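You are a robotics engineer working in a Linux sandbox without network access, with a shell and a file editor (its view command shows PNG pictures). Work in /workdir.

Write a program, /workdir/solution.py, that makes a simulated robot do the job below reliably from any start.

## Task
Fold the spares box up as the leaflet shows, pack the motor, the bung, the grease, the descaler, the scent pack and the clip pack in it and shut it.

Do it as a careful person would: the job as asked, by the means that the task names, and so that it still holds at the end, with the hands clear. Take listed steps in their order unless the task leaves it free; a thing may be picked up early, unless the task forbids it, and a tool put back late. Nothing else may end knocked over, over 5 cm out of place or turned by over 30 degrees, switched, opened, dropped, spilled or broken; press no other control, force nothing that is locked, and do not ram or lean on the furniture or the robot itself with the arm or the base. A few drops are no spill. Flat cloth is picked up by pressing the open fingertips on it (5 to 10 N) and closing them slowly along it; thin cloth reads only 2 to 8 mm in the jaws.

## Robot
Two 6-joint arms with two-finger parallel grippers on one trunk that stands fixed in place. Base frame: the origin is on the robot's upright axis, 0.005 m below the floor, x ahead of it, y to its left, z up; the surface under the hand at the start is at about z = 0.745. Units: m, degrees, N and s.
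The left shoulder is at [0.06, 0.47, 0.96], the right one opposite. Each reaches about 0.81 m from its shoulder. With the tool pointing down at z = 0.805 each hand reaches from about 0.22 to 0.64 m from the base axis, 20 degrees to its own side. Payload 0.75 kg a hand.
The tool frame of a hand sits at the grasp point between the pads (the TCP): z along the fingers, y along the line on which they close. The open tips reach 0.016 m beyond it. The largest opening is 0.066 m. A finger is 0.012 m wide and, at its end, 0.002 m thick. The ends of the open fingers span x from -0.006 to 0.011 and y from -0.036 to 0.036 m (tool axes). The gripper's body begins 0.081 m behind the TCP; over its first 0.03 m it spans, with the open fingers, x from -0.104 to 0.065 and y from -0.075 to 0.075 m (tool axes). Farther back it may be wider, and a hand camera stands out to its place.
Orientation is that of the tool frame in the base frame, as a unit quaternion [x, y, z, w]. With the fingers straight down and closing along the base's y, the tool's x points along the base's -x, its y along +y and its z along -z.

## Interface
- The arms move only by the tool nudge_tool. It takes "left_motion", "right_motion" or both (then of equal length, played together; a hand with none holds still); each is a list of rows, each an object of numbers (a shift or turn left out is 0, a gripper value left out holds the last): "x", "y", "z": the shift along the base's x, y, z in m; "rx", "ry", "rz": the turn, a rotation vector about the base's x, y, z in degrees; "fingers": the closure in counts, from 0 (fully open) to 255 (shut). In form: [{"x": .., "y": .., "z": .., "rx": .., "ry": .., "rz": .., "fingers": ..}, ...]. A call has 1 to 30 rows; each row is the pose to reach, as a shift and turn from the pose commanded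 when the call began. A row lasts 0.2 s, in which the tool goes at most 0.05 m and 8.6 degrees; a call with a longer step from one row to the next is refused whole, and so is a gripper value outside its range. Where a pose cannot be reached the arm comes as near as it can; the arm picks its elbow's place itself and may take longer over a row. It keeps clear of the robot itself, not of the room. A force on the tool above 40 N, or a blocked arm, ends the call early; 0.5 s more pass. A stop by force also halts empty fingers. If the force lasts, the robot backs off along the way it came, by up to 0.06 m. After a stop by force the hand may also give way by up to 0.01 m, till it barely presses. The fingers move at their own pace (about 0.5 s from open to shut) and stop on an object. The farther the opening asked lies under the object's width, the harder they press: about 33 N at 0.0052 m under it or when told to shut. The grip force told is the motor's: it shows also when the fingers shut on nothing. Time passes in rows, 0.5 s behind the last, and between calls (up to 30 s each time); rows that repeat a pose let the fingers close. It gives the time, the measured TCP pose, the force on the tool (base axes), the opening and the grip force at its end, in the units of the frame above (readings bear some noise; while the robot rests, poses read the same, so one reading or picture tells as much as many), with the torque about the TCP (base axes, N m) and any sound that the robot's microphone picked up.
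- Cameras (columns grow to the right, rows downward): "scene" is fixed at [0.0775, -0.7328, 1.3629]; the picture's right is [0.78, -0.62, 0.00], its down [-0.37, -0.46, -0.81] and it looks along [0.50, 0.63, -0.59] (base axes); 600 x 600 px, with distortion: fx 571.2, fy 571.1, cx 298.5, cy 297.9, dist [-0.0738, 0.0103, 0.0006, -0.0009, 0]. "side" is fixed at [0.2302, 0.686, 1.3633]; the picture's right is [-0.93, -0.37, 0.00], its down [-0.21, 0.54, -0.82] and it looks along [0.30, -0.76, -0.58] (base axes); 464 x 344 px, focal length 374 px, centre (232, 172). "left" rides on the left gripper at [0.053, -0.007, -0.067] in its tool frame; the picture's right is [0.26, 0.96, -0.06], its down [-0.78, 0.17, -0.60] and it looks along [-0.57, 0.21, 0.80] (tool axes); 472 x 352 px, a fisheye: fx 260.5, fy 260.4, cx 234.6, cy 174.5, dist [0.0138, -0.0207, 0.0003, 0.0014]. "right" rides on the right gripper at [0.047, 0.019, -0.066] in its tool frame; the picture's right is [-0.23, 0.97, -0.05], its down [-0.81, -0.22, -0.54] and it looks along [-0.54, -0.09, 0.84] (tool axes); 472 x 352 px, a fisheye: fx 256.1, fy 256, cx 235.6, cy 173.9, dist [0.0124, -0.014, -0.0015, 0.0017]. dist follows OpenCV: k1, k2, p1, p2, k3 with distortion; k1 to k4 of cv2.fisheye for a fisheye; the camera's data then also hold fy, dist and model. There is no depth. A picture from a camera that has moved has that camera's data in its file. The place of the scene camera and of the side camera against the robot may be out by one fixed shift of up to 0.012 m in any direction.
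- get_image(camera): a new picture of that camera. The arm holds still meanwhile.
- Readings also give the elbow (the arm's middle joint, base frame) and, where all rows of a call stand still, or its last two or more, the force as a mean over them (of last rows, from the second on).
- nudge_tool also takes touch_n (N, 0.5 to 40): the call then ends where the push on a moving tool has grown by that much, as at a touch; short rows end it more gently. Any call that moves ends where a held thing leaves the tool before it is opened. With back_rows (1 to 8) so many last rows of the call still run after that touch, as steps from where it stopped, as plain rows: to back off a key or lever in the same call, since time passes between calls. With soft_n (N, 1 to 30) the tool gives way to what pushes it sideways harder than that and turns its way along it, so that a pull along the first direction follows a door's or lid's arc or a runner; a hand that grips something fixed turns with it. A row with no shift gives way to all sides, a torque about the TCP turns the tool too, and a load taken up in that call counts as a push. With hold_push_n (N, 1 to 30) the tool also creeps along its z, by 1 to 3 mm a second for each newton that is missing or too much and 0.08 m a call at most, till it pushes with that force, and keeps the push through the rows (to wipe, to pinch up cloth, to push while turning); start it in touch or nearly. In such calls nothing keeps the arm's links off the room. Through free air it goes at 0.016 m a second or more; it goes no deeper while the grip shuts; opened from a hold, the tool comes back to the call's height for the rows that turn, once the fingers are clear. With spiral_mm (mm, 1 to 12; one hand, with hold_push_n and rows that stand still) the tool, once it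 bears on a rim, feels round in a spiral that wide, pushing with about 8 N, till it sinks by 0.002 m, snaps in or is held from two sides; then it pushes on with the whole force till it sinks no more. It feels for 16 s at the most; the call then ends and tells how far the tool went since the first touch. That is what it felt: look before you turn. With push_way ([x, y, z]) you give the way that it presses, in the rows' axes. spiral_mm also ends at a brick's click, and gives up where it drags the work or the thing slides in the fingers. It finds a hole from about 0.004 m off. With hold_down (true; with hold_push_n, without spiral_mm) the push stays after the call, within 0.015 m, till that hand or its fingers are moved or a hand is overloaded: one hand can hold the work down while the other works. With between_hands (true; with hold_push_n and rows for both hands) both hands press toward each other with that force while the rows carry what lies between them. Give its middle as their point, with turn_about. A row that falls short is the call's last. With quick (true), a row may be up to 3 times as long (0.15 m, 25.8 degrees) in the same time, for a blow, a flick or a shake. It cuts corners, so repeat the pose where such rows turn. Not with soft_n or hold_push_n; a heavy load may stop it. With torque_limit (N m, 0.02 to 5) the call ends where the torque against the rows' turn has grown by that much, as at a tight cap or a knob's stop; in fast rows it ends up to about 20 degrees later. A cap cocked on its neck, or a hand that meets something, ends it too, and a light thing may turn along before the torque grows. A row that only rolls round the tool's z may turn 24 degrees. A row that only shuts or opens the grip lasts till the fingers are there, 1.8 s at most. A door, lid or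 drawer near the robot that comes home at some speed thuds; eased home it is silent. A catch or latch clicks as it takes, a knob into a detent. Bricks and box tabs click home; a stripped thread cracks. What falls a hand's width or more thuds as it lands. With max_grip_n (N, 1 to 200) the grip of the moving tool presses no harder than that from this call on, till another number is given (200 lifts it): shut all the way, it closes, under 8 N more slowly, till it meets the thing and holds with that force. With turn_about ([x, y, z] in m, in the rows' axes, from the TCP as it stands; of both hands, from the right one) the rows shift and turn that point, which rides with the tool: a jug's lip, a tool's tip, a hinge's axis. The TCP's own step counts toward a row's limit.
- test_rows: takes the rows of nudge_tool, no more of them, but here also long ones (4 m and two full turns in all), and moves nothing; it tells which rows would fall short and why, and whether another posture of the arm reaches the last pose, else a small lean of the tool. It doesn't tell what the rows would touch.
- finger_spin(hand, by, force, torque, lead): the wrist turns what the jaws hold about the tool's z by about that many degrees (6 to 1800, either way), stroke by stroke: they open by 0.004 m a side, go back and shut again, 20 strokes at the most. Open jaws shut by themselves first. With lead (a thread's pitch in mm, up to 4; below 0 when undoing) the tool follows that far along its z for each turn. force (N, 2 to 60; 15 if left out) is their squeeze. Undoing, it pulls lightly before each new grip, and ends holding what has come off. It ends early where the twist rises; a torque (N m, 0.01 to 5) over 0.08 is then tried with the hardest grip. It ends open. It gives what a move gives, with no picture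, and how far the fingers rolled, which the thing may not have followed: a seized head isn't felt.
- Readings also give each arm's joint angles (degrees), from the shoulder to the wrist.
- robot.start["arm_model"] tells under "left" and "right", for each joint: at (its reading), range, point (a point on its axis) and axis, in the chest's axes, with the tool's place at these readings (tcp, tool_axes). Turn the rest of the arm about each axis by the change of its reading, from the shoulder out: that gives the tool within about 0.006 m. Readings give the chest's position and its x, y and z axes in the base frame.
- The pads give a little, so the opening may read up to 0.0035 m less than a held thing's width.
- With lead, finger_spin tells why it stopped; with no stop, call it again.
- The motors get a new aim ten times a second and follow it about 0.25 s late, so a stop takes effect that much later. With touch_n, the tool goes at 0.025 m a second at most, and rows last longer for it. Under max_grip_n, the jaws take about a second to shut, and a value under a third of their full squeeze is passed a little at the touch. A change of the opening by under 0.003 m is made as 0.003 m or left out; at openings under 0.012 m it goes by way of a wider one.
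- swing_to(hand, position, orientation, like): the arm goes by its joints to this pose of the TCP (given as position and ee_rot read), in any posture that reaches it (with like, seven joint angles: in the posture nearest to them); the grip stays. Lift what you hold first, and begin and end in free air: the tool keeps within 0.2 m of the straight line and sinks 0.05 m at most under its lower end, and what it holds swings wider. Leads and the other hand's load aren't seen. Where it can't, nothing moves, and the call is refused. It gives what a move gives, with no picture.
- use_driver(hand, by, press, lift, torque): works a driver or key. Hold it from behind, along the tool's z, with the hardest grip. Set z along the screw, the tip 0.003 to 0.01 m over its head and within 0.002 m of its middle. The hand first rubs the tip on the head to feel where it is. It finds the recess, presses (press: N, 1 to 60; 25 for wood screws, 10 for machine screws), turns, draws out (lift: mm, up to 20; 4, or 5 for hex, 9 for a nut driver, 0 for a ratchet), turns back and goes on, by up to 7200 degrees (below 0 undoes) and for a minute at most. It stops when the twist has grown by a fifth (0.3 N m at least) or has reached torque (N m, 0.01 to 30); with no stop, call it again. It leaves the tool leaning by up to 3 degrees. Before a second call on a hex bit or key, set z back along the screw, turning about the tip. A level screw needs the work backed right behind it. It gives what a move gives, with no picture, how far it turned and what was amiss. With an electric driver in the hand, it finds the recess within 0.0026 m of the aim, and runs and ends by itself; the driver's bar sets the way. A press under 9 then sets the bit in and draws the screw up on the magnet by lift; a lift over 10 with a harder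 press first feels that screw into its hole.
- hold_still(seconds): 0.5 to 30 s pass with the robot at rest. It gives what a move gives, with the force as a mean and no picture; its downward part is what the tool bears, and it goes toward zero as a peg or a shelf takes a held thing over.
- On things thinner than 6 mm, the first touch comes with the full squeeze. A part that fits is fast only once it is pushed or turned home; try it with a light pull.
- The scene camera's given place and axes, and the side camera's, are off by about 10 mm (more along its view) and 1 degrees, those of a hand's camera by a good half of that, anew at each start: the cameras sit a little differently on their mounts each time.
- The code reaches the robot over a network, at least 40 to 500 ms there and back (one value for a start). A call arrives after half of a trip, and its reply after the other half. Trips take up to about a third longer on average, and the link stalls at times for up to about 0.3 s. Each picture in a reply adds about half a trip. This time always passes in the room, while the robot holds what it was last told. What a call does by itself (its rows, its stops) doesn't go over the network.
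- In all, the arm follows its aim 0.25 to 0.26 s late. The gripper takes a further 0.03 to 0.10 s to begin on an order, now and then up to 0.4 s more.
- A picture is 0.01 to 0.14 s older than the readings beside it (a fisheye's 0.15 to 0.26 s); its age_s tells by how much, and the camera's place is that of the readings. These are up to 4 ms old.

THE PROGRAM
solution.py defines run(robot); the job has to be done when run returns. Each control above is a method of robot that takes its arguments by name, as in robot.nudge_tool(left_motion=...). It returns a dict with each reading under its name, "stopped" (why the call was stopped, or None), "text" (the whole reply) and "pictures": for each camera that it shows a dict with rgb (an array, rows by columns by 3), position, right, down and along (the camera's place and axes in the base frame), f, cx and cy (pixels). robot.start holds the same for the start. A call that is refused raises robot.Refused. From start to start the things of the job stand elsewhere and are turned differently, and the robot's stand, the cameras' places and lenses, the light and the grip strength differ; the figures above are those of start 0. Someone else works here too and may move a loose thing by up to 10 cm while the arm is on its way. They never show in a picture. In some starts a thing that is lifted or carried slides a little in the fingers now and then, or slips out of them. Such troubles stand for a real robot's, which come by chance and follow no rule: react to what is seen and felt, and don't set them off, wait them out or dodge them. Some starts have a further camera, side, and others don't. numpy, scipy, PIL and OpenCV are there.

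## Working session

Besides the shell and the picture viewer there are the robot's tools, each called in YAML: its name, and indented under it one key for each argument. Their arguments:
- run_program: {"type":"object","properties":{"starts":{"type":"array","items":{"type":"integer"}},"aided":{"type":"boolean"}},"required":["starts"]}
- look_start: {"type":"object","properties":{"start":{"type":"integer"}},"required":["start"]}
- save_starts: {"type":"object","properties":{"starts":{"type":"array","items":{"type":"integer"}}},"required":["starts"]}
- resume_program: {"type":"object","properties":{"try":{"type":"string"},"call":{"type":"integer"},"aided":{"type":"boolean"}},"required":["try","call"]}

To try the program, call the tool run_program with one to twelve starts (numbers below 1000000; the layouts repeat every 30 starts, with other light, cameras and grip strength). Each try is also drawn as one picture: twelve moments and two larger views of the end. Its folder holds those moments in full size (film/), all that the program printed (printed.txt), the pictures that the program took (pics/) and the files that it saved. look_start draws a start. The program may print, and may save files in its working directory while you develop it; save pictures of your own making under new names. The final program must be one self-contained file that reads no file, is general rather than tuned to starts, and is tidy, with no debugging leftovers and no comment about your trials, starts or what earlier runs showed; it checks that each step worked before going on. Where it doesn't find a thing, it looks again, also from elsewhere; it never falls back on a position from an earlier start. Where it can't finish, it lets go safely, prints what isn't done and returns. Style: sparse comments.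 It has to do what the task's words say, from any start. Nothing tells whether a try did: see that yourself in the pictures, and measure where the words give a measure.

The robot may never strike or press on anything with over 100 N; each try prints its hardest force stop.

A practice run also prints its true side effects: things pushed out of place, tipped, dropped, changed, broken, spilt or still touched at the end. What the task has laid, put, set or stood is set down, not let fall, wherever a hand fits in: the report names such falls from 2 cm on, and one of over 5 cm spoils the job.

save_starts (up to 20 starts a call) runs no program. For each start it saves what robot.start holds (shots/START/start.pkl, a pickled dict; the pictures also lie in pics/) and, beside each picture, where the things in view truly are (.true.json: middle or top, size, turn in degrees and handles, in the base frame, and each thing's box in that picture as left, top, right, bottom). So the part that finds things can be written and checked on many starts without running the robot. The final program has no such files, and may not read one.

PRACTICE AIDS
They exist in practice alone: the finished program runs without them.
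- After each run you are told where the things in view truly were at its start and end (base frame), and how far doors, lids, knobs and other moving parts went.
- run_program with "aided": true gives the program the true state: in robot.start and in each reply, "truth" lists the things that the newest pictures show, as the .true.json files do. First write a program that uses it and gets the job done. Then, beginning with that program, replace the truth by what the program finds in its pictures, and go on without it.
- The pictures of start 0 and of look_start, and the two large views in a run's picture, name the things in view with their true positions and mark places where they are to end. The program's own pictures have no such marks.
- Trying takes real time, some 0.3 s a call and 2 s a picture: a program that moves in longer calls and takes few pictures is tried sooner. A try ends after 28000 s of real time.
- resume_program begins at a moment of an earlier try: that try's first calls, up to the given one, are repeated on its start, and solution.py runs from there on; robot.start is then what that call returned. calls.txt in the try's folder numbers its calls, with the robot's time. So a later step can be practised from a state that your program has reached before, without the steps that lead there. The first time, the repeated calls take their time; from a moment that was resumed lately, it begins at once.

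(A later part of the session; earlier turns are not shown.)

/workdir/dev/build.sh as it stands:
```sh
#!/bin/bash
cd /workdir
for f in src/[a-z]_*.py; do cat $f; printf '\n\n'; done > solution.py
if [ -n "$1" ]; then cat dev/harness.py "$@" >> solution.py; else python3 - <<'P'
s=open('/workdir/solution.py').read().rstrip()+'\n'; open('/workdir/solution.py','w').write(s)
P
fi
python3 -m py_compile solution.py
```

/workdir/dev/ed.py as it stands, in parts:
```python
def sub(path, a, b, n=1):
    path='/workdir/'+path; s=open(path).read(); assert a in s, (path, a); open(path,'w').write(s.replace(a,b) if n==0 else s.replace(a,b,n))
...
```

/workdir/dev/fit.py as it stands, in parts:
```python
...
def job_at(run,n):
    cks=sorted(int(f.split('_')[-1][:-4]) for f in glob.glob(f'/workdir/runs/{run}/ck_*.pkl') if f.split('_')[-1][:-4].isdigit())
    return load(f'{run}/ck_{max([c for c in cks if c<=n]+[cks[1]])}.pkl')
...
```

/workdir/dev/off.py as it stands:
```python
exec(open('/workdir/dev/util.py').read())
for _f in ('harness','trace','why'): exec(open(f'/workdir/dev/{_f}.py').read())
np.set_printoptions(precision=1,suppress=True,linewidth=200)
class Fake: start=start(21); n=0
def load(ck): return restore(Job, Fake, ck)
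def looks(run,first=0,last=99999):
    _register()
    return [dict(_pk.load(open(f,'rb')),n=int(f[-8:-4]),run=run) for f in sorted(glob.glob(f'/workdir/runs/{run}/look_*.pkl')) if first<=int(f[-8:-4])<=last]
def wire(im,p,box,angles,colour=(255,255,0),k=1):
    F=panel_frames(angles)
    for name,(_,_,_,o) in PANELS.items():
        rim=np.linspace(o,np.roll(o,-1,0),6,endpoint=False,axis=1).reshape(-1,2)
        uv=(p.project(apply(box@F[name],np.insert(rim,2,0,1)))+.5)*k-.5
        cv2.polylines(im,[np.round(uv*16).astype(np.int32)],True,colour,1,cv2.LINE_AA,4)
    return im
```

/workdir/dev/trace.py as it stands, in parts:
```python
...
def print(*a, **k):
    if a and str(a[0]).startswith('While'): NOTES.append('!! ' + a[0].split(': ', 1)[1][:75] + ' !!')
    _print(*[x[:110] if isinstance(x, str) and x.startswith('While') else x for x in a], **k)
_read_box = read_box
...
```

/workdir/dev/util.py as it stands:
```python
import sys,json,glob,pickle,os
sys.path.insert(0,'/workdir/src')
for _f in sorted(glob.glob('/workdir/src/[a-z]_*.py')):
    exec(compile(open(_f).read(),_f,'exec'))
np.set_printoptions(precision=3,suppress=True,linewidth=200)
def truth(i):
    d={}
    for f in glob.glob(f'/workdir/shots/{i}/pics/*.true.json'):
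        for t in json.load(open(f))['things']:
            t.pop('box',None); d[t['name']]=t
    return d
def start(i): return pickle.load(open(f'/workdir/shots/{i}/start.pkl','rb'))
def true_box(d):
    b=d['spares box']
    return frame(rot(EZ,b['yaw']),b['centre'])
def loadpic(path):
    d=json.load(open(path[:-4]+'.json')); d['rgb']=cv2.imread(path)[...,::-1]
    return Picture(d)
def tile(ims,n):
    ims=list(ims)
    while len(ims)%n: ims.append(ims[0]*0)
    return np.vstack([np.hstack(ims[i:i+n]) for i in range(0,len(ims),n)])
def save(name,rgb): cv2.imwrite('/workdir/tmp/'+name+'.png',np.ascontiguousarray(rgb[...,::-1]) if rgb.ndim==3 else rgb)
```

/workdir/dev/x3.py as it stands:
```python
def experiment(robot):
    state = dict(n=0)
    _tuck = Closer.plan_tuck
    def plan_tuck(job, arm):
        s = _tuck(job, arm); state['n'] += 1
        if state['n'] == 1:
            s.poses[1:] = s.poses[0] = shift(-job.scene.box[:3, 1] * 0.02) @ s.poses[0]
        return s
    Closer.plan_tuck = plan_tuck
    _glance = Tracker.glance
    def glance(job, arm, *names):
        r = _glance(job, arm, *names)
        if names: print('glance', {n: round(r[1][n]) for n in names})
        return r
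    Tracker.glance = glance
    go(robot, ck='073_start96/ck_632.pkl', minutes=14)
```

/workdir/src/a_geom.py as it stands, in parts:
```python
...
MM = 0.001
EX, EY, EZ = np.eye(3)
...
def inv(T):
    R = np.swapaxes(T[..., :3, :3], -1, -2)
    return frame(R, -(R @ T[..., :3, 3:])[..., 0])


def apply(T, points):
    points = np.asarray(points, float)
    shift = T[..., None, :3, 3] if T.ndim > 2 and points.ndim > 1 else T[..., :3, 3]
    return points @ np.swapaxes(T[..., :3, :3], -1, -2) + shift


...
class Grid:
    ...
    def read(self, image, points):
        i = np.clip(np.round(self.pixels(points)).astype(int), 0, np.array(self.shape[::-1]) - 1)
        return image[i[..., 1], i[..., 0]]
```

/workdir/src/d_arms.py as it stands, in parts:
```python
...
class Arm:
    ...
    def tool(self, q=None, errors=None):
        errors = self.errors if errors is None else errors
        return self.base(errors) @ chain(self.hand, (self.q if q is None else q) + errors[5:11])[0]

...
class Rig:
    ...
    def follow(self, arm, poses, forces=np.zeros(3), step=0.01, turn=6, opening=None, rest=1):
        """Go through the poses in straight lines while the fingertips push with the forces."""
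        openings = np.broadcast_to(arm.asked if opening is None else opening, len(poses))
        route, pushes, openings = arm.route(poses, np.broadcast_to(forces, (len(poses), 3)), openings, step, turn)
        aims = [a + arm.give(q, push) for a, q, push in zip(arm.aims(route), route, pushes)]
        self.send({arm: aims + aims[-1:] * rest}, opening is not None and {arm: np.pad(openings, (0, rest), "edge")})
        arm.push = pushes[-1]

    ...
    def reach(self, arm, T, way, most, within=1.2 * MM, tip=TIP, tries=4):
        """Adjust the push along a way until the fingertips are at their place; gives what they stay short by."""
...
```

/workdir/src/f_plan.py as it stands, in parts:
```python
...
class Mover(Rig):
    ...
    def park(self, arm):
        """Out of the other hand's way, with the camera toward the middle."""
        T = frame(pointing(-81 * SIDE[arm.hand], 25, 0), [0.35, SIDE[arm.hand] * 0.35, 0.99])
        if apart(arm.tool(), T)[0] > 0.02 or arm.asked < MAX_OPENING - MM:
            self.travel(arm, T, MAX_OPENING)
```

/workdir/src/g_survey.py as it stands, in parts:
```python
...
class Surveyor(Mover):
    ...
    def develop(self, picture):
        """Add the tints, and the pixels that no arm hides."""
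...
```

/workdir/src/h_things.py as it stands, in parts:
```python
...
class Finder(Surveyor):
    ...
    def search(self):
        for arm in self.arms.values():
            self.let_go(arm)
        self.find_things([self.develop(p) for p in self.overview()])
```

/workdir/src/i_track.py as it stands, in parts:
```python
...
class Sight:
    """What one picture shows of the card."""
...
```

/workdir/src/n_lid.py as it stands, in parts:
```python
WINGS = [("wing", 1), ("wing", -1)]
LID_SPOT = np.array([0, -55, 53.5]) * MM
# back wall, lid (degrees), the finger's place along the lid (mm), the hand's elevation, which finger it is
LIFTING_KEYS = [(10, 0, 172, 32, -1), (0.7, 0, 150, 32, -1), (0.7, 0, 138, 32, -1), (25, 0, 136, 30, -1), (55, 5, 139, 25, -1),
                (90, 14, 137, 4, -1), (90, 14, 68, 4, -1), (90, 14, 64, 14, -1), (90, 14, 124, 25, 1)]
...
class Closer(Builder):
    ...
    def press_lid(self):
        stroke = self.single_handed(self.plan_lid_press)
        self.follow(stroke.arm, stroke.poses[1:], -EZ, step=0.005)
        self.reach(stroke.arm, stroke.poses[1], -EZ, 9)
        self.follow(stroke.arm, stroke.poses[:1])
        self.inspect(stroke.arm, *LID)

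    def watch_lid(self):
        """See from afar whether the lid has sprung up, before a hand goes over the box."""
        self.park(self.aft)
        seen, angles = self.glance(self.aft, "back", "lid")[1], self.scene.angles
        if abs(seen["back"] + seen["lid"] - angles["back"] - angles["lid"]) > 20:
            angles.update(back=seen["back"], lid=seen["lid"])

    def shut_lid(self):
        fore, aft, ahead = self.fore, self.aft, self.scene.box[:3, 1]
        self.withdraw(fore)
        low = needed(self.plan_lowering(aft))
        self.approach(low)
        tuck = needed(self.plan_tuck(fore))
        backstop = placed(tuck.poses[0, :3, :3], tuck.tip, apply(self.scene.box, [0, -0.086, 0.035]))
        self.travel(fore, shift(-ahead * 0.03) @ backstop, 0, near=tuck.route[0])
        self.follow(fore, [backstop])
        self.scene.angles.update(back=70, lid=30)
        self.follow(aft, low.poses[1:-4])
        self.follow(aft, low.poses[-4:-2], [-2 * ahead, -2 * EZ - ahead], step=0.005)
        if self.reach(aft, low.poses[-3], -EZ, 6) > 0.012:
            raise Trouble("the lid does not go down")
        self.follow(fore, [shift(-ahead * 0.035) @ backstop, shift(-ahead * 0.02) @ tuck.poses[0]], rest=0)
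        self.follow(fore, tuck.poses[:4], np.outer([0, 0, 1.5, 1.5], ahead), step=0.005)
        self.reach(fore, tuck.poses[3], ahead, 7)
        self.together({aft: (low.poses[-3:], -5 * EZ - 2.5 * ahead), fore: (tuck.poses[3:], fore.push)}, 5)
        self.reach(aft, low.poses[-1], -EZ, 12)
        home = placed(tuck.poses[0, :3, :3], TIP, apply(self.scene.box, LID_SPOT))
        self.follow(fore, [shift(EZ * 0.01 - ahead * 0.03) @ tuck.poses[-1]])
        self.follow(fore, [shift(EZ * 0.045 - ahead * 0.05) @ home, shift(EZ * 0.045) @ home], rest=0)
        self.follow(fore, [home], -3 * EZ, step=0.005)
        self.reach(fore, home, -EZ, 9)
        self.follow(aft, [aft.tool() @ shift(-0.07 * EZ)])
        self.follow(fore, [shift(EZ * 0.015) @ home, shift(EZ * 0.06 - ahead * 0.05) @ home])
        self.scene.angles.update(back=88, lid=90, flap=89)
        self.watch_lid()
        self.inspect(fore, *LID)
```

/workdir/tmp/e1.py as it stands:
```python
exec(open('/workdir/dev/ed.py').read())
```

```bash
cd /workdir && cat dev/vw.py && cat dev/fit.py && OMP_NUM_THREADS=1 python3 dev/vw.py 079_start96:659-666 && ls runs | tail -30
```

```text
exec(open('/workdir/dev/off.py').read())
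ims=[]
for a in sys.argv[1:]:
    run,ns=a.split(':')
    for n in ns.split(','):
      for l in looks(run,int(n.split('-')[0]),int(n.split('-')[-1])):
        im=l['picture'].rgb.copy(); cv2.putText(im,'%d %s %s'%(l['n'],l['stack'][-1],l['stack'][-1]=='view' and [brief(x) for x in l['names'] or []]),(4,14),0,.5,(255,255,0),1); ims.append(cv2.resize(im,(400,300),interpolation=cv2.INTER_AREA))
save('a',tile(ims,4))
"""python3 dev/fit.py RUN:n,n ... : the fit of single looks -> tmp/a.png"""
exec(open('/workdir/dev/off.py').read())
def job_at(run,n):
    cks=sorted(int(f.split('_')[-1][:-4]) for f in glob.glob(f'/workdir/runs/{run}/ck_*.pkl') if f.split('_')[-1][:-4].isdigit())
    return load(f'{run}/ck_{max([c for c in cks if c<=n]+[cks[1]])}.pkl')
if __name__=='__main__':
  ims=[]
  for a in sys.argv[1:]:
    run,ns=a.split(':')
    for n in map(int,ns.split(',')):
        j=job_at(run,n); l=looks(run,n,n)[0]; p=l['picture']; im=p.rgb.copy(); s=Sight(j.develop(p),l['scene'])
        box,ang,f=_read_box([s],l['scene'].box,l['scene'].angles,l['names'],0.11 if 'recover' in l['stack'] else 0.04)
        ch,uv,_,st,outer=s.match(posed(box,ang),2); wire(im,p,box,ang)
        for (u,v),x in zip(uv[outer],st[outer]): cv2.circle(im,(int(u),int(v)),2,(0,255,0) if x>.5 else (255,0,0),-1)
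        cv2.putText(im,'%d %.2f'%(l['n'],f),(4,14),0,.5,(255,255,0),1); ims.append(im)
        if os.environ.get('VOTES'): ims.append(np.dstack([np.uint8(127+127*s.votes)]*3))
        print(n,l['stack'][-5:-3],{brief(k):(round(l['scene'].angles[k]),round(ang[k])) for k in l['names']},'rate %.0f vs expected %.0f'%(s.rate(box,ang),s.rate(l['scene'].box,l['scene'].angles)))
  save('a',tile(ims,3 if len(ims)!=4 else 2))
068_start43
070_start44
070_start45
070_start48
070_start49
070_start50
070_start51
071_start52
071_start54
071_start56
071_start57
071_start58
071_start59
071_start66
071_start75
072_start66
073_start64
073_start67
073_start69
073_start72
073_start81
073_start87
073_start89
073_start96
074_start96
075_start96
076_start96
077_start96
078_start96
079_start96
```

View /workdir/tmp/a.png

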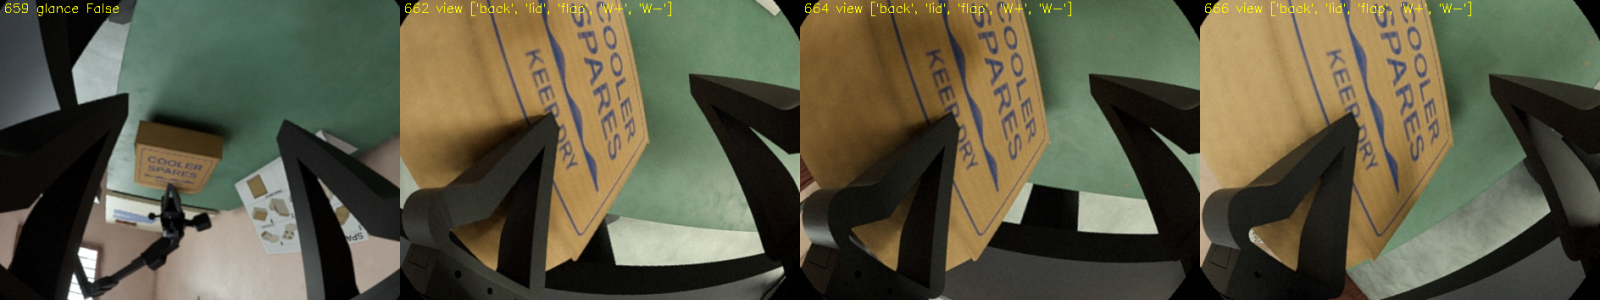

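```bash
cd /workdir && cat > tmp/t.py <<'E'
exec(open('/workdir/dev/fit.py').read().split("if __name__")[0])
run='079_start96'; n=659
j=job_at(run,n); l=looks(run,n,n)[0]; p=l['picture']
print({k:(round(v['now']) if 'now' in v else v.get('centre')) for k,v in l['truth'].items()})
s=Sight(j.develop(p),l['scene'])
box,ang,f=_read_box([s],l['scene'].box,l['scene'].angles,('back','lid'),0.11)
im=cv2.resize(p.rgb,None,fx=4,fy=4,interpolation=cv2.INTER_CUBIC); im2=wire(im.copy(),p,box,ang,k=4)
print(ang,f)
save('a',np.hstack([im[450:1150,500:1200],im2[450:1150,500:1200]]))
E
OMP_NUM_THREADS=1 python3 tmp/t.py; sed -n '650,668p' runs/079_start96/calls.txt | cut -c1-200
```

```text
{}
{'bottom': 0.0, 'front': np.float64(89.54661195549922), 'rim': 90, 'inner': np.float64(90.80079468709644), 'back': np.float64(59.60051206994087), 'lid': np.float64(89.47611935018907), 'flap': np.float64(88.99498592425122), ('side', -1): np.float64(87.95172459383481), ('front ear', -1): np.float64(89.05803001106078), ('back ear', -1): np.float64(93.25128055935966), ('wing', -1): np.float64(90.58462330473341), ('side', 1): np.float64(90.06975453243709), ('front ear', 1): np.float64(88.98766943259918), ('back ear', 1): np.float64(93.89785166218927), ('wing', 1): np.float64(90.41577972281398)} 0.847682119205298
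650 1834.6 s nudge_tool
651 1837.4 s nudge_tool
652 1840.4 s nudge_tool
653 1841.7 s nudge_tool
654 1843.1 s nudge_tool
655 1844.5 s nudge_tool
656 1846.9 s nudge_tool
657 1849.8 s nudge_tool
658 1854.4 s nudge_tool
659 1854.7 s get_image
660 1864.5 s nudge_tool
661 1868.8 s nudge_tool
662 1869.1 s get_image
663 1879.2 s nudge_tool
664 1879.5 s get_image
665 1899.6 s nudge_tool
666 1899.8 s get_image
667 1924.1 s get_image
668 1931.8 s nudge_tool
```

View /workdir/tmp/a.png

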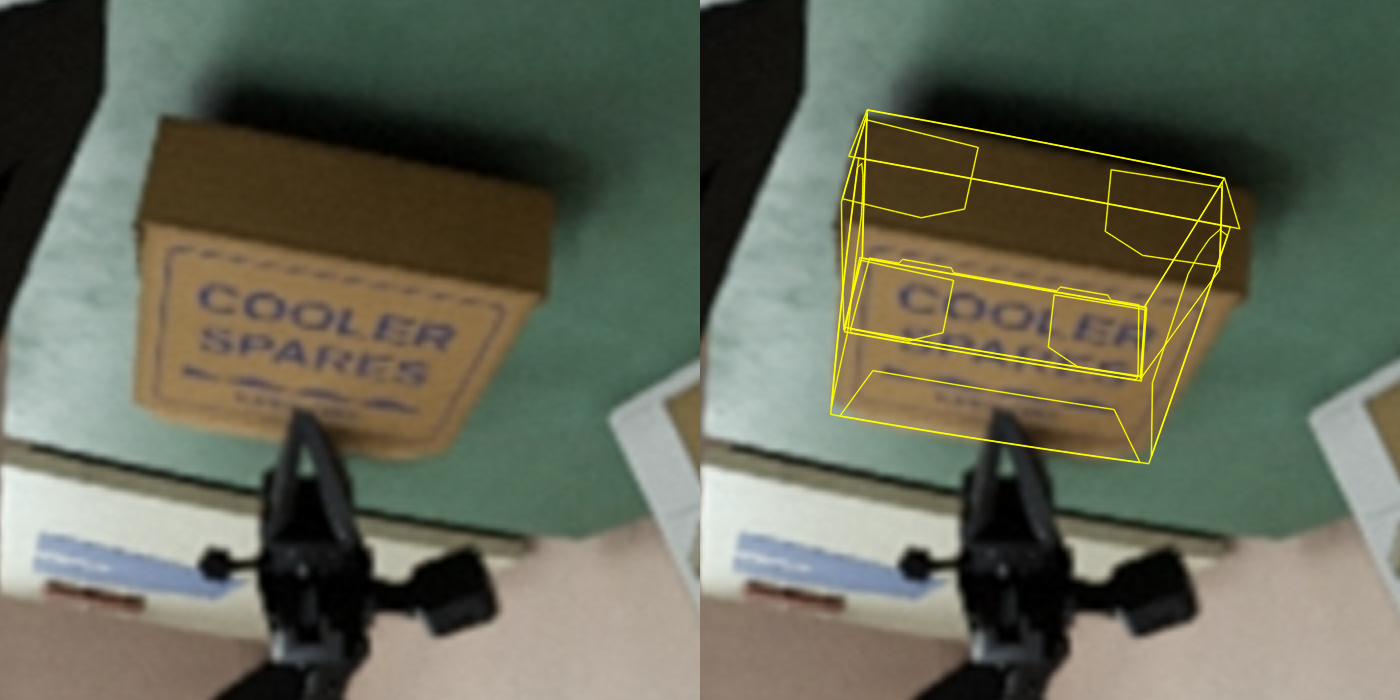

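```bash
cd /workdir && cat dev/ed.py && python3 - <<'E'
exec(open('dev/ed.py').read())
sub('src/n_lid.py','''        self.park(self.aft)
        seen, angles = self.glance(self.aft, "back", "lid")[1], self.scene.angles
        if abs(seen["back"] + seen["lid"] - angles["back"] - angles["lid"]) > 20:
            angles.update(back=seen["back"], lid=seen["lid"])
''','''        self.park(self.aft)
        self.park(self.fore)
        (box, seen), angles = self.glance(self.aft, "back", "lid", "flap"), self.scene.angles
        if abs(seen["back"] + seen["lid"] - angles["back"] - angles["lid"]) > 20:
            self.scene.box = box
            angles.update(back=seen["back"], lid=seen["lid"], flap=seen["flap"])
''')
E
dev/build.sh dev/trace.py dev/x3.py
```

```text
def sub(path, a, b, n=1):
    path='/workdir/'+path; s=open(path).read(); assert a in s, (path, a); open(path,'w').write(s.replace(a,b) if n==0 else s.replace(a,b,n))
def cut(path, a, b, new=''):
    path='/workdir/'+path; s=open(path).read(); i=s.index(a); j=s.index(b,i+1) if b else len(s); open(path,'w').write(s[:i]+new+s[j:]); return s[i:j]
```

resume_program:
  try: "073_start96"
  call: 632

```text
start 96: the program ran to its end; ended at 2118 s after 58 calls; force stops 0; side effects: none; picture: runs/080_start96/film.png
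truly, at the start (base frame, m): spares box middle [0.436, -0.074, 0.741], turned -16.0 degrees; motor middle [0.591, 0.278, 0.754], turned -99.0 degrees; spares box inside top [0.437, -0.072, 0.742], turned -16.0 degrees; bung middle [0.345, 0.268, 0.75], turned -150.0 degrees; grease middle [0.329, -0.358, 0.751], turned 41.0 degrees; descaler middle [0.372, 0.404, 0.751], turned -113.0 degrees; scent pack middle [0.627, -0.24, 0.752], turned 36.0 degrees; clip pack middle [0.424, -0.437, 0.748], turned -45.0 degrees; spares box inner wall middle [0.392, -0.233, 0.741], turned to -0.0 degrees (shut 90.0, open 0.0); spares box wall top middle [0.4, -0.205, 0.741], turned to -0.0 degrees (shut 90.0, open 0.0); spares box front wall middle [0.407, -0.177, 0.741], turned to -0.0 degrees (shut 90.0, open 0.0); spares box left front ear middle [0.295, -0.146, 0.741], turned to -0.0 degrees (shut 90.0, open 0.0); spares box left back ear middle [0.352, 0.06, 0.741], turned to 0.0 degrees (shut 90.0, open 0.0); spares box left lid wing middle [0.391, 0.159, 0.741], turned to 0.0 degrees (shut 90.0, open 0.0); spares box right front ear middle [0.52, -0.209, 0.741], turned to -0.0 degrees (shut 90.0, open 0.0); spares box left side middle [0.323, -0.042, 0.741], turned to 0.0 degrees (shut 90.0, open 0.0)
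truly, at the end (base frame, m): spares box middle [0.448, -0.278, 0.741], turned 72.0 degrees; motor middle [0.427, -0.34, 0.757], turned -78.0 degrees; spares box inside top [0.447, -0.278, 0.742], turned 72.0 degrees; bung middle [0.425, -0.297, 0.753], turned -135.0 degrees; grease middle [0.47, -0.322, 0.754], turned -164.0 degrees; descaler middle [0.488, -0.284, 0.754], turned -18.0 degrees; scent pack middle [0.502, -0.246, 0.755], turned 162.0 degrees; clip pack middle [0.471, -0.362, 0.751], turned -18.0 degrees; spares box lid flap middle [0.399, -0.262, 0.945], turned to 7.4 degrees (shut 90.0, open 0.0); spares box left lid wing middle [0.357, -0.341, 0.85], turned to 86.3 degrees (shut 90.0, open 0.0); spares box lid middle [0.365, -0.251, 0.854], turned to 56.6 degrees (shut 90.0, open 0.0); spares box left back ear middle [0.355, -0.315, 0.767], turned to 91.7 degrees (shut 90.0, open 0.0); spares box left side middle [0.42, -0.366, 0.766], turned to 89.0 degrees (shut 90.0, open 0.0); spares box right lid wing middle [0.411, -0.174, 0.85], turned to 88.0 degrees (shut 90.0, open 0.0); spares box back wall middle [0.356, -0.248, 0.761], turned to 52.7 degrees (shut 90.0, open 0.0); spares box wall top middle [0.523, -0.302, 0.792], turned to 87.0 degrees (shut 90.0, open 0.0)
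truly, parts that move: spares box inner wall turns from 90 (shut) to 0 (open) degrees: -0 at the start, -0 to 92.2 on the way, 92.2 at the end; spares box wall top turns from 90 (shut) to 0 (open) degrees: -0 at the start, -0 to 88.8 on the way, 87 at the end; spares box front wall turns from 90 (shut) to 0 (open) degrees: -0 at the start, -0 to 89.5 on the way, 89.4 at the end; spares box left front ear turns from 90 (shut) to 0 (open) degrees: -0 at the start, -0 to 89.6 on the way, 89.6 at the end; spares box left back ear turns from 90 (shut) to 0 (open) degrees: 0 at the start, 0 to 109.9 on the way, 91.7 at the end; spares box left lid wing turns from 90 (shut) to 0 (open) degrees: 0 at the start, 0 to 89.8 on the way, 86.3 at the end; spares box right front ear turns from 90 (shut) to 0 (open) degrees: -0 at the start, -0 to 89.6 on the way, 89.6 at the end; spares box left side turns from 90 (shut) to 0 (open) degrees: 0 at the start, 0 to 89.1 on the way, 89 at the end
glance {'back': 88, 'lid': 90, 'flap': 89}
While shutting the lid: the right arm did not get to its place
#632 shut_lid  L-0.4 f0.00 f0.57 !! the right arm did not get to its place !! [408 9 3] front=90 rim=90 inner=91 back=88 lid=90 flap=89 S-=90 FE-=89 BE-=93 W-=91 S+=90 FE+=89 BE+=94 W+=90
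glance {'back': 88, 'lid': 90, 'flap': 89}
While shutting the lid: the box was not made out
#664 recover  f0.00 f0.00 f0.00 f0.13 !! the box was not made out !! [408 9 3]
glance {'back': 88, 'lid': 90, 'flap': 89}
While shutting the lid: the box was not made out
#673 recover  f0.00 f0.00 f0.00 f0.15 !! the box was not made out !! [408 9 3]
glance {'back': 88, 'lid': 90, 'flap': 89}
While shutting the lid: the box was not made out
#681 recover  f0.00 f0.00 f0.00 f0.16 !! the box was not made out !! [408 9 3]
NOT DONE
end call 690 sim 2118.0
real time 471
```

View /workdir/runs/080_start96/film.png

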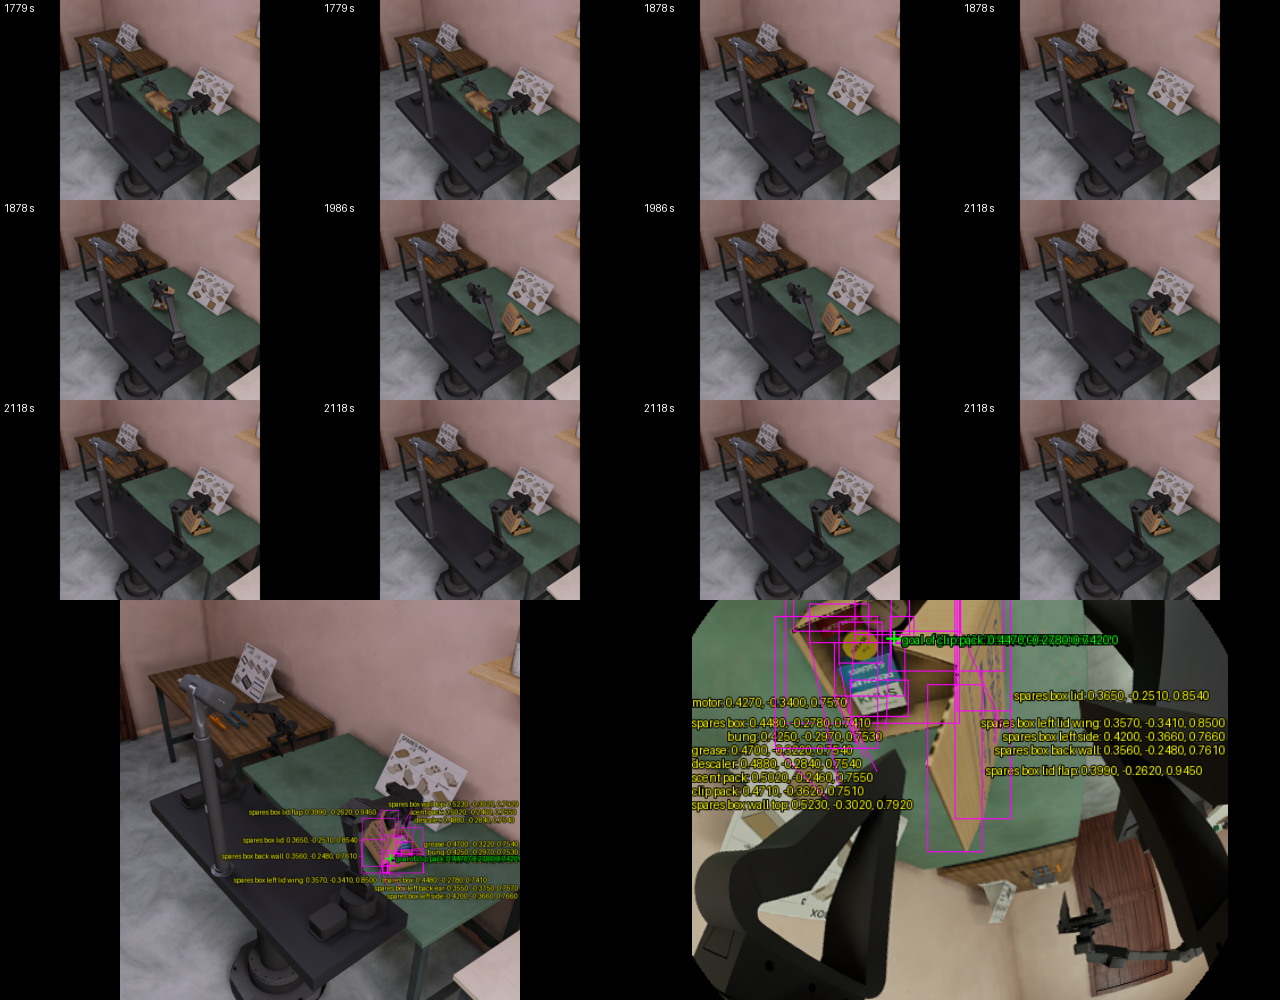

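```bash
cd /workdir && cat dev/tips.py; OMP_NUM_THREADS=1 python3 dev/tips.py 080_start96 632 636 662
```

```text
exec(open('/workdir/dev/off.py').read())
# tips.py RUN ck first last   (call numbers as printed)
run,ck,a,b=sys.argv[1],*map(int,sys.argv[2:5])
job=load(f'{run}/ck_{ck}.pkl'); log=_pk.load(open(f'runs/{run}/log.pkl','rb'))
base=min(int(f.split('_')[-1][:-4]) for f in glob.glob(f'runs/{run}/ck_*.pkl'))
for i in range(a,b+1):
    n,kw,r=log[i-base]
    if n!='nudge_tool': continue
    for h in SIDE:
        if h+'_motion' in kw or r.get('stopped'):
            arm=job.arms[h]; arm.read(r); T=inv(job.scene.box)@arm.tool()
            tips=[apply(T,[.003,s*arm.opening/2,.016])/MM for s in (-1,1)]
            print(i,'t%.0f'%r['time_s'],h[0],len(kw.get(h+'_motion',[])),*tips,'z',(T[:3,2]*100).round().astype(int),'o%.1f g%.1f'%(arm.opening/MM,r[h+'_gripper_force']),(arm.force@job.scene.box[:3,:3]).round().astype(int),(r.get('stopped') or '')[:60])
636 t1798 r 18 [  -5.6 -116.1   35.1] [  -5.6 -116.1   35.1] z [-17  78 -61] o0.0 g21.3 [-7 -3  3] 
637 t1800 r 4 [ -4.2 -86.4  34.7] [ -4.2 -86.4  34.7] z [-17  78 -60] o0.0 g20.9 [-6 -4  3] 
638 t1806 l 30 [ -3.7 113.7 229.9] [ -3.4 132.8 167. ] z [-18 -94 -29] o65.8 g0.3 [-6  4  2] 
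639 t1813 l 28 [-4.2 85.6 98.6] [ -4.2 116.4  40.4] z [-17 -87 -46] o65.8 g0.1 [ 2 -1  2] 
640 t1816 l 13 [-3.2 33.5 75.2] [-3.3 82.1 30.6] z [-17 -67 -73] o66.0 g0.6 [-6  7  6] 
641 t1819 r 12 [  -5.  -130.   112.1] [  -5.  -130.   112.1] z [-17  78 -60] o0.0 g21.3 [ 6  2 -4] 
642 t1822 r 8 [  -9.2 -105.9  113.3] [  -9.2 -105.9  113.3] z [-18  78 -60] o0.0 g21.5 [-7 -3  1] 
643 t1823 r 3 [  -7.8 -106.5  112.5] [  -7.8 -106.5  112.5] z [-18  78 -60] o0.0 g20.7 [-7 -3  2] 
644 t1824 r 3 [  -3.5 -111.1  111.3] [  -3.5 -111.1  111.3] z [-17  78 -61] o0.0 g21.5 [-4 -1  0] 
645 t1827 l 10 [-6.9 26.2 59.5] [-6.7 81.2 23.4] z [-18 -54 -82] o65.8 g0.5 [-6  8  6] 
645 t1827 r 10 [  -4.1 -112.3  111.8] [  -4.1 -112.3  111.8] z [-17  78 -60] o0.0 g21.1 [ 6  3 -4] 
646 t1829 l 3 [-6.5 25.2 59.8] [-6.3 80.4 24. ] z [-18 -53 -83] o65.8 g0.1 [-6  8  4] 
647 t1830 l 3 [-6.4 23.  61.1] [-6.1 77.9 24.8] z [-17 -54 -82] o65.8 g0.3 [-2  5  4] 
648 t1831 l 3 [-6.1 22.8 61.2] [-5.8 77.7 24.9] z [-17 -54 -82] o65.8 g0.6 [-3  5  2] 
649 t1833 r 5 [  -4.6 -140.   122.8] [  -4.6 -140.   122.8] z [-17  78 -60] o0.0 g21.4 [ 8  3 -3] 
650 t1836 r 10 [ -0.3 -54.4  97.3] [ -0.3 -54.4  97.3] z [-17  78 -60] o0.0 g21.3 [-7 -4  2] 
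651 t1839 r 10 [  2.3 -50.9  58. ] [  2.3 -50.9  58. ] z [-17  79 -59] o0.0 g21.4 [-7 -4  9] 
652 t1840 r 3 [  2.3 -51.   57.1] [  2.3 -51.   57.1] z [-17  79 -59] o0.0 g21.3 [-6 -5 12] 
653 t1841 r 3 [  2.7 -50.7  55.4] [  2.7 -50.7  55.4] z [-16  79 -60] o0.0 g22.2 [-6 -4 13] 
654 t1843 r 3 [  2.4 -51.   54.5] [  2.4 -51.   54.5] z [-16  79 -60] o0.0 g21.1 [-5 -3 14] 
655 t1845 l 9 [  5.3  61.1 116.8] [  5.8 115.8  80.4] z [-18 -54 -82] o65.8 g0.0 [ 6 -4 -5] 
656 t1848 r 11 [  -1.6 -102.8  110.1] [  -1.6 -102.8  110.1] z [-18  78 -60] o0.0 g22.3 [ 8  5 -6] 
657 t1853 l 19 [-70.2 335.4 232.9] [ -4.7 341.5 232.6] z [  3 -42 -91] o65.8 g0.0 [ 6 -2  1] 
658 t1857 r 17 [ -46.6 -355.8  234.8] [-111.2 -342.2  235.1] z [  8  41 -91] o66.0 g0.1 [6 2 0] 
660 t1866 r 21 [  9.9  18.5 171.5] [ 20.6 -46.3 165.3] z [ 31  14 -94] o66.0 g0.0 [-7 -8  0] 
662 t1878 r 10 [-54.7  76.8 199.5] [-25.7  26.2 225.9] z [ 68   0 -74] o64.0 g0.1 [ -3 -12  17] 
```

```bash
cd /workdir && OMP_NUM_THREADS=1 python3 dev/vw.py 080_start96:635-670
```

```text
(no output)
```

View /workdir/tmp/a.png

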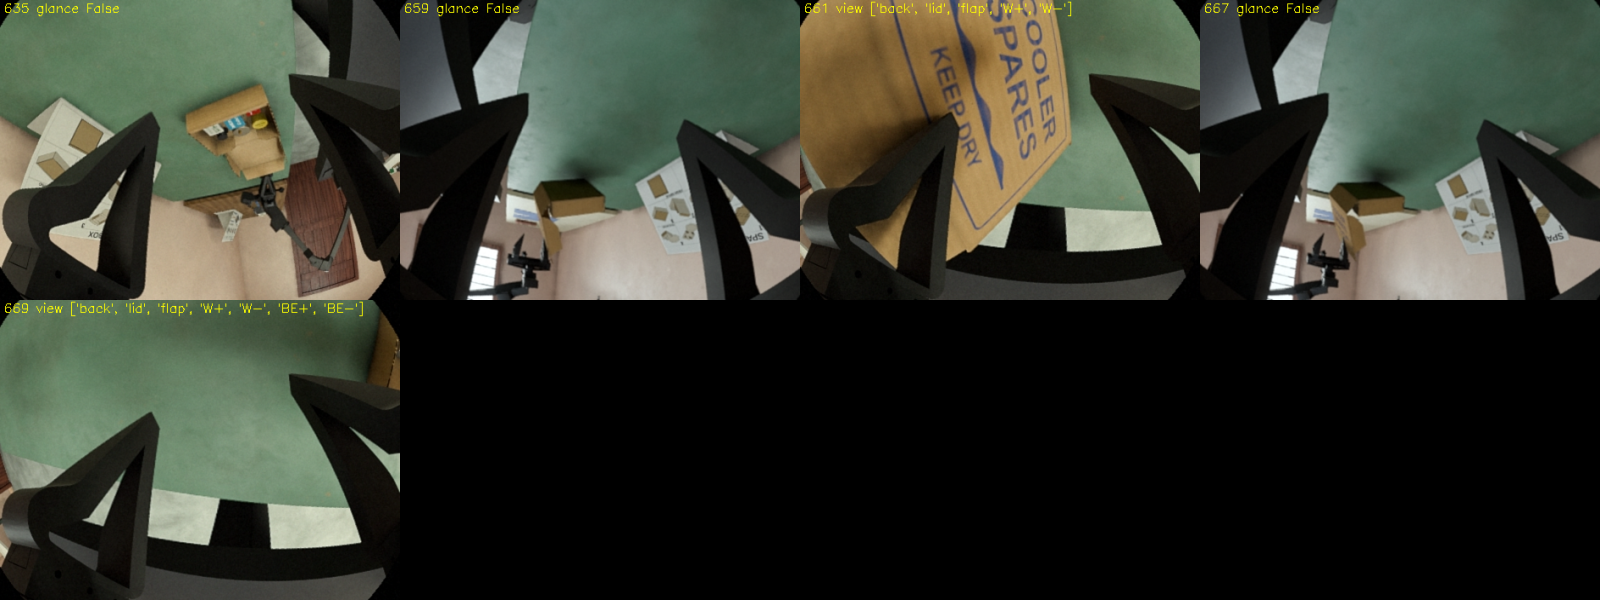

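```bash
cd /workdir && cat src/d_arms.py | sed -n '95,261p'
```

```text
        terms = [SAG * load, -self.way * (FRICTION + LOAD_FRICTION * np.abs(load)), self.q - self.told]
        self.lags = self.lags[-40:] + [np.array(terms) * moved]
        for j, data in enumerate(np.degrees(self.lags).transpose(2, 0, 1)):
            data = np.vstack([data, [[0.4, 0, 0.4], [0, 0.2, 0.2]]])
            self.sag[j], self.drag[j] = np.clip(np.linalg.lstsq(data[:, :2], data[:, 2], rcond=None)[0], 0, 2.5)

    def route(self, poses, forces, openings, step, turn):
        """Joint angles, pushes and openings along straight lines through the poses."""
        route, loads, A = [self.q], [np.append(self.push, self.asked)], self.tool()
        for B, load in zip(poses, np.column_stack([forces, openings])):
            distance, angle = apart(A, B)
            count = max(1, int(np.ceil(max(distance / step, angle / turn, np.linalg.norm(load - loads[-1]) / 4))))
            loads += list(np.linspace(loads[-1], load, count + 1)[1:])
            for i in range(count):
                route.append(self.solve(between(A, B, (i + 1) / count), route[-1])[0])
            A = B
        return route[1:], np.array(loads)[1:, :3], np.array(loads)[1:, 3]

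    def give(self, q, force):
        """How far the aims have to lead the joints for the fingertips to push with that force."""
        tool, points, axes = chain(self.hand, q)
        return np.cross(axes, apply(tool, TIP) - points) @ force / STIFFNESS

    def yielding(self, force):
        """How far that force moves the free fingertips."""
        return apply(self.tool(self.q + self.give(self.q, force)), TIP) - apply(self.tool(), TIP)

    def bridged(self, aims, openings):
        """(aim, opening) rows, with further ones wherever a step is too long for a row."""
        rows = [(self.told, None)]
        for q, opening in zip(aims, np.broadcast_to(openings, len(aims))):
            distance, angle = apart(chain(self.hand, rows[-1][0])[0], chain(self.hand, q)[0])
            rows += [(a, opening) for a in np.linspace(rows[-1][0], q, int(max(distance / 0.04, angle / 7.5)) + 2)[1:]]
        return rows[1:]

    def rows(self, plan):
        origin, rows = chain(self.hand, self.told)[0], []
        for self.told, opening in plan:
            T = chain(self.hand, self.told)[0]
            values = np.r_[T[:3, 3] - origin[:3, 3], np.degrees(rotvec(T[:3, :3] @ origin[:3, :3].T))]
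            rows.append(dict(zip(("x", "y", "z", "rx", "ry", "rz"), values.tolist())))
            if opening is not None:
                self.asked, rows[-1]["fingers"] = float(opening), closure(opening)
        return rows

    def aims(self, route):
        """What the joints have to be told in order to follow the route."""
        aims, at = [], self.q.copy()
        for q in route:
            moving = np.abs(q - at) > np.radians(0.03)
            self.way = np.where(moving, np.sign(q - at), self.way)
            at = np.where(moving, q, at)
            aims.append(q - self.lag(q, self.way))
        return aims


def closure(opening):
    return float(np.clip(255 * (1 - opening / MAX_OPENING), 0, 255))


class Rig:
    """Both arms and the cameras."""

    def __init__(self, robot):
        self.robot = robot
        self.arms = {hand: Arm(hand, robot.start) for hand in SIDE}
        self.reply = robot.start
        self.clicks = 0

    def other(self, arm):
        return self.arms["left" if arm.hand == "right" else "right"]

    def _note(self, reply):
        self.reply = reply
        self.clicks += str(reply.get("heard")).count("click")
        for arm in self.arms.values():
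            arm.read(reply)

    def send(self, aims, openings=None, **options):
        """Play joint aims, {arm: [q, ...]}, and openings, {arm: m or [m, ...]}, as rows."""
        plans = {arm: arm.bridged(qs, (openings or {}).get(arm)) for arm, qs in aims.items()}
        stops = 0
        while plans:
            count = min(30, max(map(len, plans.values())))
            motions = {arm.hand + "_motion": arm.rows((plan + plan[-1:] * count)[:count]) for arm, plan in plans.items()}
            try:
                self._note(self.robot.nudge_tool(**motions, **options))
                why = self.reply["stopped"]
            except self.robot.Refused as refusal:
                why = str(refusal)
            if not why and "short" in self.reply["text"]:
                for arm in plans:
                    arm.guess_told()
                raise FellShort("a move fell short")
            if not why:
                plans = {arm: plan[count:] for arm, plan in plans.items() if plan[count:]}
                continue
            row, stops = re.search(r"row (\d+)", why), stops + 1
            done = int(row[1]) - 1 if row else count
            pending = [(arm, arm.push, plans.get(arm, [])[done:] or [(arm.told, None)]) for arm in self.arms.values()]
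            for arm in self.arms.values():
                arm.guess_told(halted=why == self.reply["stopped"])
            if stops > 5 or "left the tool" not in why or any(len(arm.load) for arm in plans):
                raise Trouble(why)
            for arm, push, plan in pending:
                arm.push, plans[arm] = push, arm.bridged(*zip(*plan))

    def follow(self, arm, poses, forces=np.zeros(3), step=0.01, turn=6, opening=None, rest=1):
        """Go through the poses in straight lines while the fingertips push with the forces."""
        openings = np.broadcast_to(arm.asked if opening is None else opening, len(poses))
        route, pushes, openings = arm.route(poses, np.broadcast_to(forces, (len(poses), 3)), openings, step, turn)
        aims = [a + arm.give(q, push) for a, q, push in zip(arm.aims(route), route, pushes)]
        self.send({arm: aims + aims[-1:] * rest}, opening is not None and {arm: np.pad(openings, (0, rest), "edge")})
        arm.push = pushes[-1]

    def together(self, moves, count):
        """Move both hands at once: {arm: (poses, force)}, with count rows from each pose to the next."""
        aims = {}
        for arm, (poses, force) in moves.items():
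            route = [arm.solve(between(A, B, (i + 1) / count), arm.q)[0] for A, B in zip(poses, poses[1:]) for i in range(count)]
            aims[arm] = [a + arm.give(q, force) for a, q in zip(arm.aims(route), route)]
            arm.push = force
        self.send(aims)

    def reach(self, arm, T, way, most, within=1.2 * MM, tip=TIP, tries=4):
        """Adjust the push along a way until the fingertips are at their place; gives what they stay short by."""
        for _ in range(tries + 1):
            short = (apply(T, tip) - apply(arm.tool(), tip)) @ way
            more = np.clip(np.clip(short / (arm.yielding(way) @ way), -4, 4), -2 - arm.push @ way, most - arm.push @ way)
            if abs(short) < within or abs(more) < 0.1 or _ == tries:
                return short
            goal = arm.told + arm.give(arm.q, more * way)
            self.send({arm: [(arm.told + goal) / 2, goal, goal]})
            arm.push = arm.push + more * way

    def lean(self, arm, force, firm=1.0):
        """Push on what the fingertips rest against; firm is the share of the joints' friction that is added."""
        lead = arm.give(arm.q, force)
        arm.way = firm * np.clip(lead / np.radians(0.2), -1, 1)
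        goal = arm.q - arm.lag(arm.q, arm.way) + lead
        self.send({arm: arm.told + np.outer([0.35, 0.7, 1, 1], goal - arm.told)})
        arm.push = force

    def wait(self, seconds):
        self._note(self.robot.hold_still(seconds=seconds))

    def settle(self, arm, T, within=0.7 * MM, tries=3):
        """Correct a pose in free air."""
        goal = arm.solve(T, arm.q)[0]
        for _ in range(tries):
            if apart(arm.tool(), T)[0] < within:
                break
            miss = goal - arm.q
            way = np.where(np.abs(miss) > np.radians(0.05), np.sign(miss), arm.way)
            told = np.where(way == arm.way, arm.told + miss, goal - arm.lag(goal, 0.9 * way))
            arm.way = way
            self.send({arm: [told] * 2})

    def fingers(self, arm, opening, **options):
        self.send({arm: [arm.told] * 2}, {arm: [opening]}, **options)

    def look(self, arm):
        picture = Picture(self.robot.get_image(camera=arm.hand)["pictures"][arm.hand])
        picture.q = solve_arm(arm.hand, picture.pose @ inv(arm.mount), arm.q)[0]
        picture.arm, picture.other = arm, (self.other(arm).q, self.other(arm).opening)
        picture.pose = arm.tool(picture.q) @ arm.lens()
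        return picture
```

```bash
cd /workdir && cat > tmp/t.py <<'E'
exec(open('/workdir/dev/off.py').read())
import re
for d in sorted(glob.glob('/workdir/runs/07[013]_*')+glob.glob('/workdir/runs/06[78]_*')):
    run=d.split('/')[-1]
    try: tr=open(d+'/trace.txt').read(); log=_pk.load(open(d+'/log.pkl','rb'))
    except Exception as e: continue
    m=re.search(r'#(\d+) shut_lid.*',tr)
    if not m: continue
    ck=int(m.group(1)); job=load(f'{run}/ck_{ck}.pkl'); arm=job.fore; out=[]
    for i in range(ck,min(ck+45,len(log))):
        n,kw,r=log[i]
        if n!='nudge_tool' or arm.hand+'_motion' not in kw: continue
        arm.read(r); T=inv(job.scene.box)@arm.tool(); tip=apply(T,[.003,0,.016])/MM
        if abs(tip[1]+53)<8 and tip[2]<100 and abs(tip[0])<15: out.append('%.1f/%d'%(tip[2],arm.force[2]))
    print(run,*out,'|',*re.findall(r'(?:back|lid)=\S+',m.group(0)))
E
OMP_NUM_THREADS=1 python3 tmp/t.py
```

```text
067_start31 89.9/2 90.2/2 89.5/3 96.6/2 50.0/5 50.0/3 50.4/1 50.5/2 51.0/0 | back=88 lid=89
067_start47 98.5/2 50.0/6 50.4/5 50.6/4 52.2/2 | back=86 lid=96
067_start53 97.6/2 49.5/7 49.4/2 51.2/4 51.8/1 | back=88 lid=91
067_start55 95.9/2 49.4/4 49.3/1 50.5/1 51.5/0 | back=84 lid=93
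068_start33 97.9/2 51.0/6 51.0/4 52.0/3 | back=83 lid=110
068_start34 98.3/2 50.3/5 50.3/3 50.6/2 52.5/2 | back=87 lid=93
068_start35 96.9/2 49.7/5 49.7/2 51.0/0 51.7/2 | back=83 lid=114
068_start38 97.4/1 49.3/4 49.3/1 51.7/2 | back=87 lid=93
068_start40 97.5/1 49.5/4 49.8/2 50.8/2 51.0/1 52.2/1 | back=85 lid=94
068_start43 96.9/2 50.8/8 50.7/5 50.9/2 51.1/2 52.0/1 | back=87 lid=93
070_start44 96.8/3 49.1/4 49.8/2 51.8/2 | back=91 lid=89
070_start48 97.0/2 50.0/4 49.7/2 51.1/2 51.2/1 | back=86 lid=93
070_start49 96.3/1 49.1/6 49.1/3 49.5/1 52.0/0 | back=86 lid=95
070_start50 96.8/1 48.8/4 48.8/3 49.7/0 49.8/0 | back=87 lid=92
070_start51 99.0/3 49.2/6 49.2/3 50.3/1 52.0/0 | back=86 lid=91
071_start52 98.4/1 49.2/5 49.5/2 51.0/1 51.1/0 51.3/0 | back=89 lid=90
071_start54 97.8/2 50.2/4 49.9/2 50.5/2 51.5/0 | back=88 lid=100
071_start56 98.9/3 50.7/5 50.1/3 50.4/4 51.2/2 | back=86 lid=106
071_start57 97.3/1 49.6/4 50.1/4 50.1/2 51.0/2 52.0/1 | back=87 lid=92
071_start58 96.1/1 48.4/5 48.3/0 48.6/0 48.5/0 | back=85 lid=114
071_start66 98.7/3 51.8/7 | back=88 lid=87
071_start75 96.8/1 48.8/5 49.1/2 51.2/2 | back=88 lid=92
073_start64 95.9/2 51.4/9 51.3/6 51.5/3 51.3/5 51.0/2 | back=88 lid=92
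073_start67 98.3/2 50.8/4 50.5/2 51.9/2 | back=90 lid=88
073_start69 97.7/1 48.6/4 49.1/1 49.6/0 49.6/0 | back=86 lid=93
073_start72 97.8/1 50.1/5 49.9/2 51.6/1 52.0/2 | back=86 lid=93
073_start81 98.0/1 49.6/4 50.3/1 51.7/1 | back=87 lid=92
073_start87 97.7/2 51.0/4 51.0/3 51.0/2 51.1/0 51.0/0 | back=88 lid=92
073_start89 97.3/2 56.7/9 56.0/11 55.8/12 55.0/13 54.5/12 | back=88 lid=90
073_start96 |
```

```bash
cd /workdir && python3 - <<'E'
exec(open('dev/ed.py').read())
sub('src/n_lid.py','self.reach(fore, home, -EZ, 9)','self.reach(fore, home, -EZ, LID_PRESS)')
sub('src/n_lid.py','self.reach(stroke.arm, stroke.poses[1], -EZ, 9)','self.reach(stroke.arm, stroke.poses[1], -EZ, LID_PRESS)')
sub('src/n_lid.py','self.follow(fore, [home], -3 * EZ, step=0.005)','self.follow(fore, [home], -LID_PRESS * EZ, step=0.005)')
sub('src/n_lid.py','''LID_SPOT = np.array([0, -55, 53.5]) * MM
''','''LID_SPOT = np.array([0, -55, 53.5]) * MM
LID_PRESS = 3  # N; the thin fingertips must not dig into the card
''')
E
grep -l press_lid runs/0[67]*/trace.txt; dev/build.sh dev/trace.py dev/x3.py
```

```text
(no output)
```

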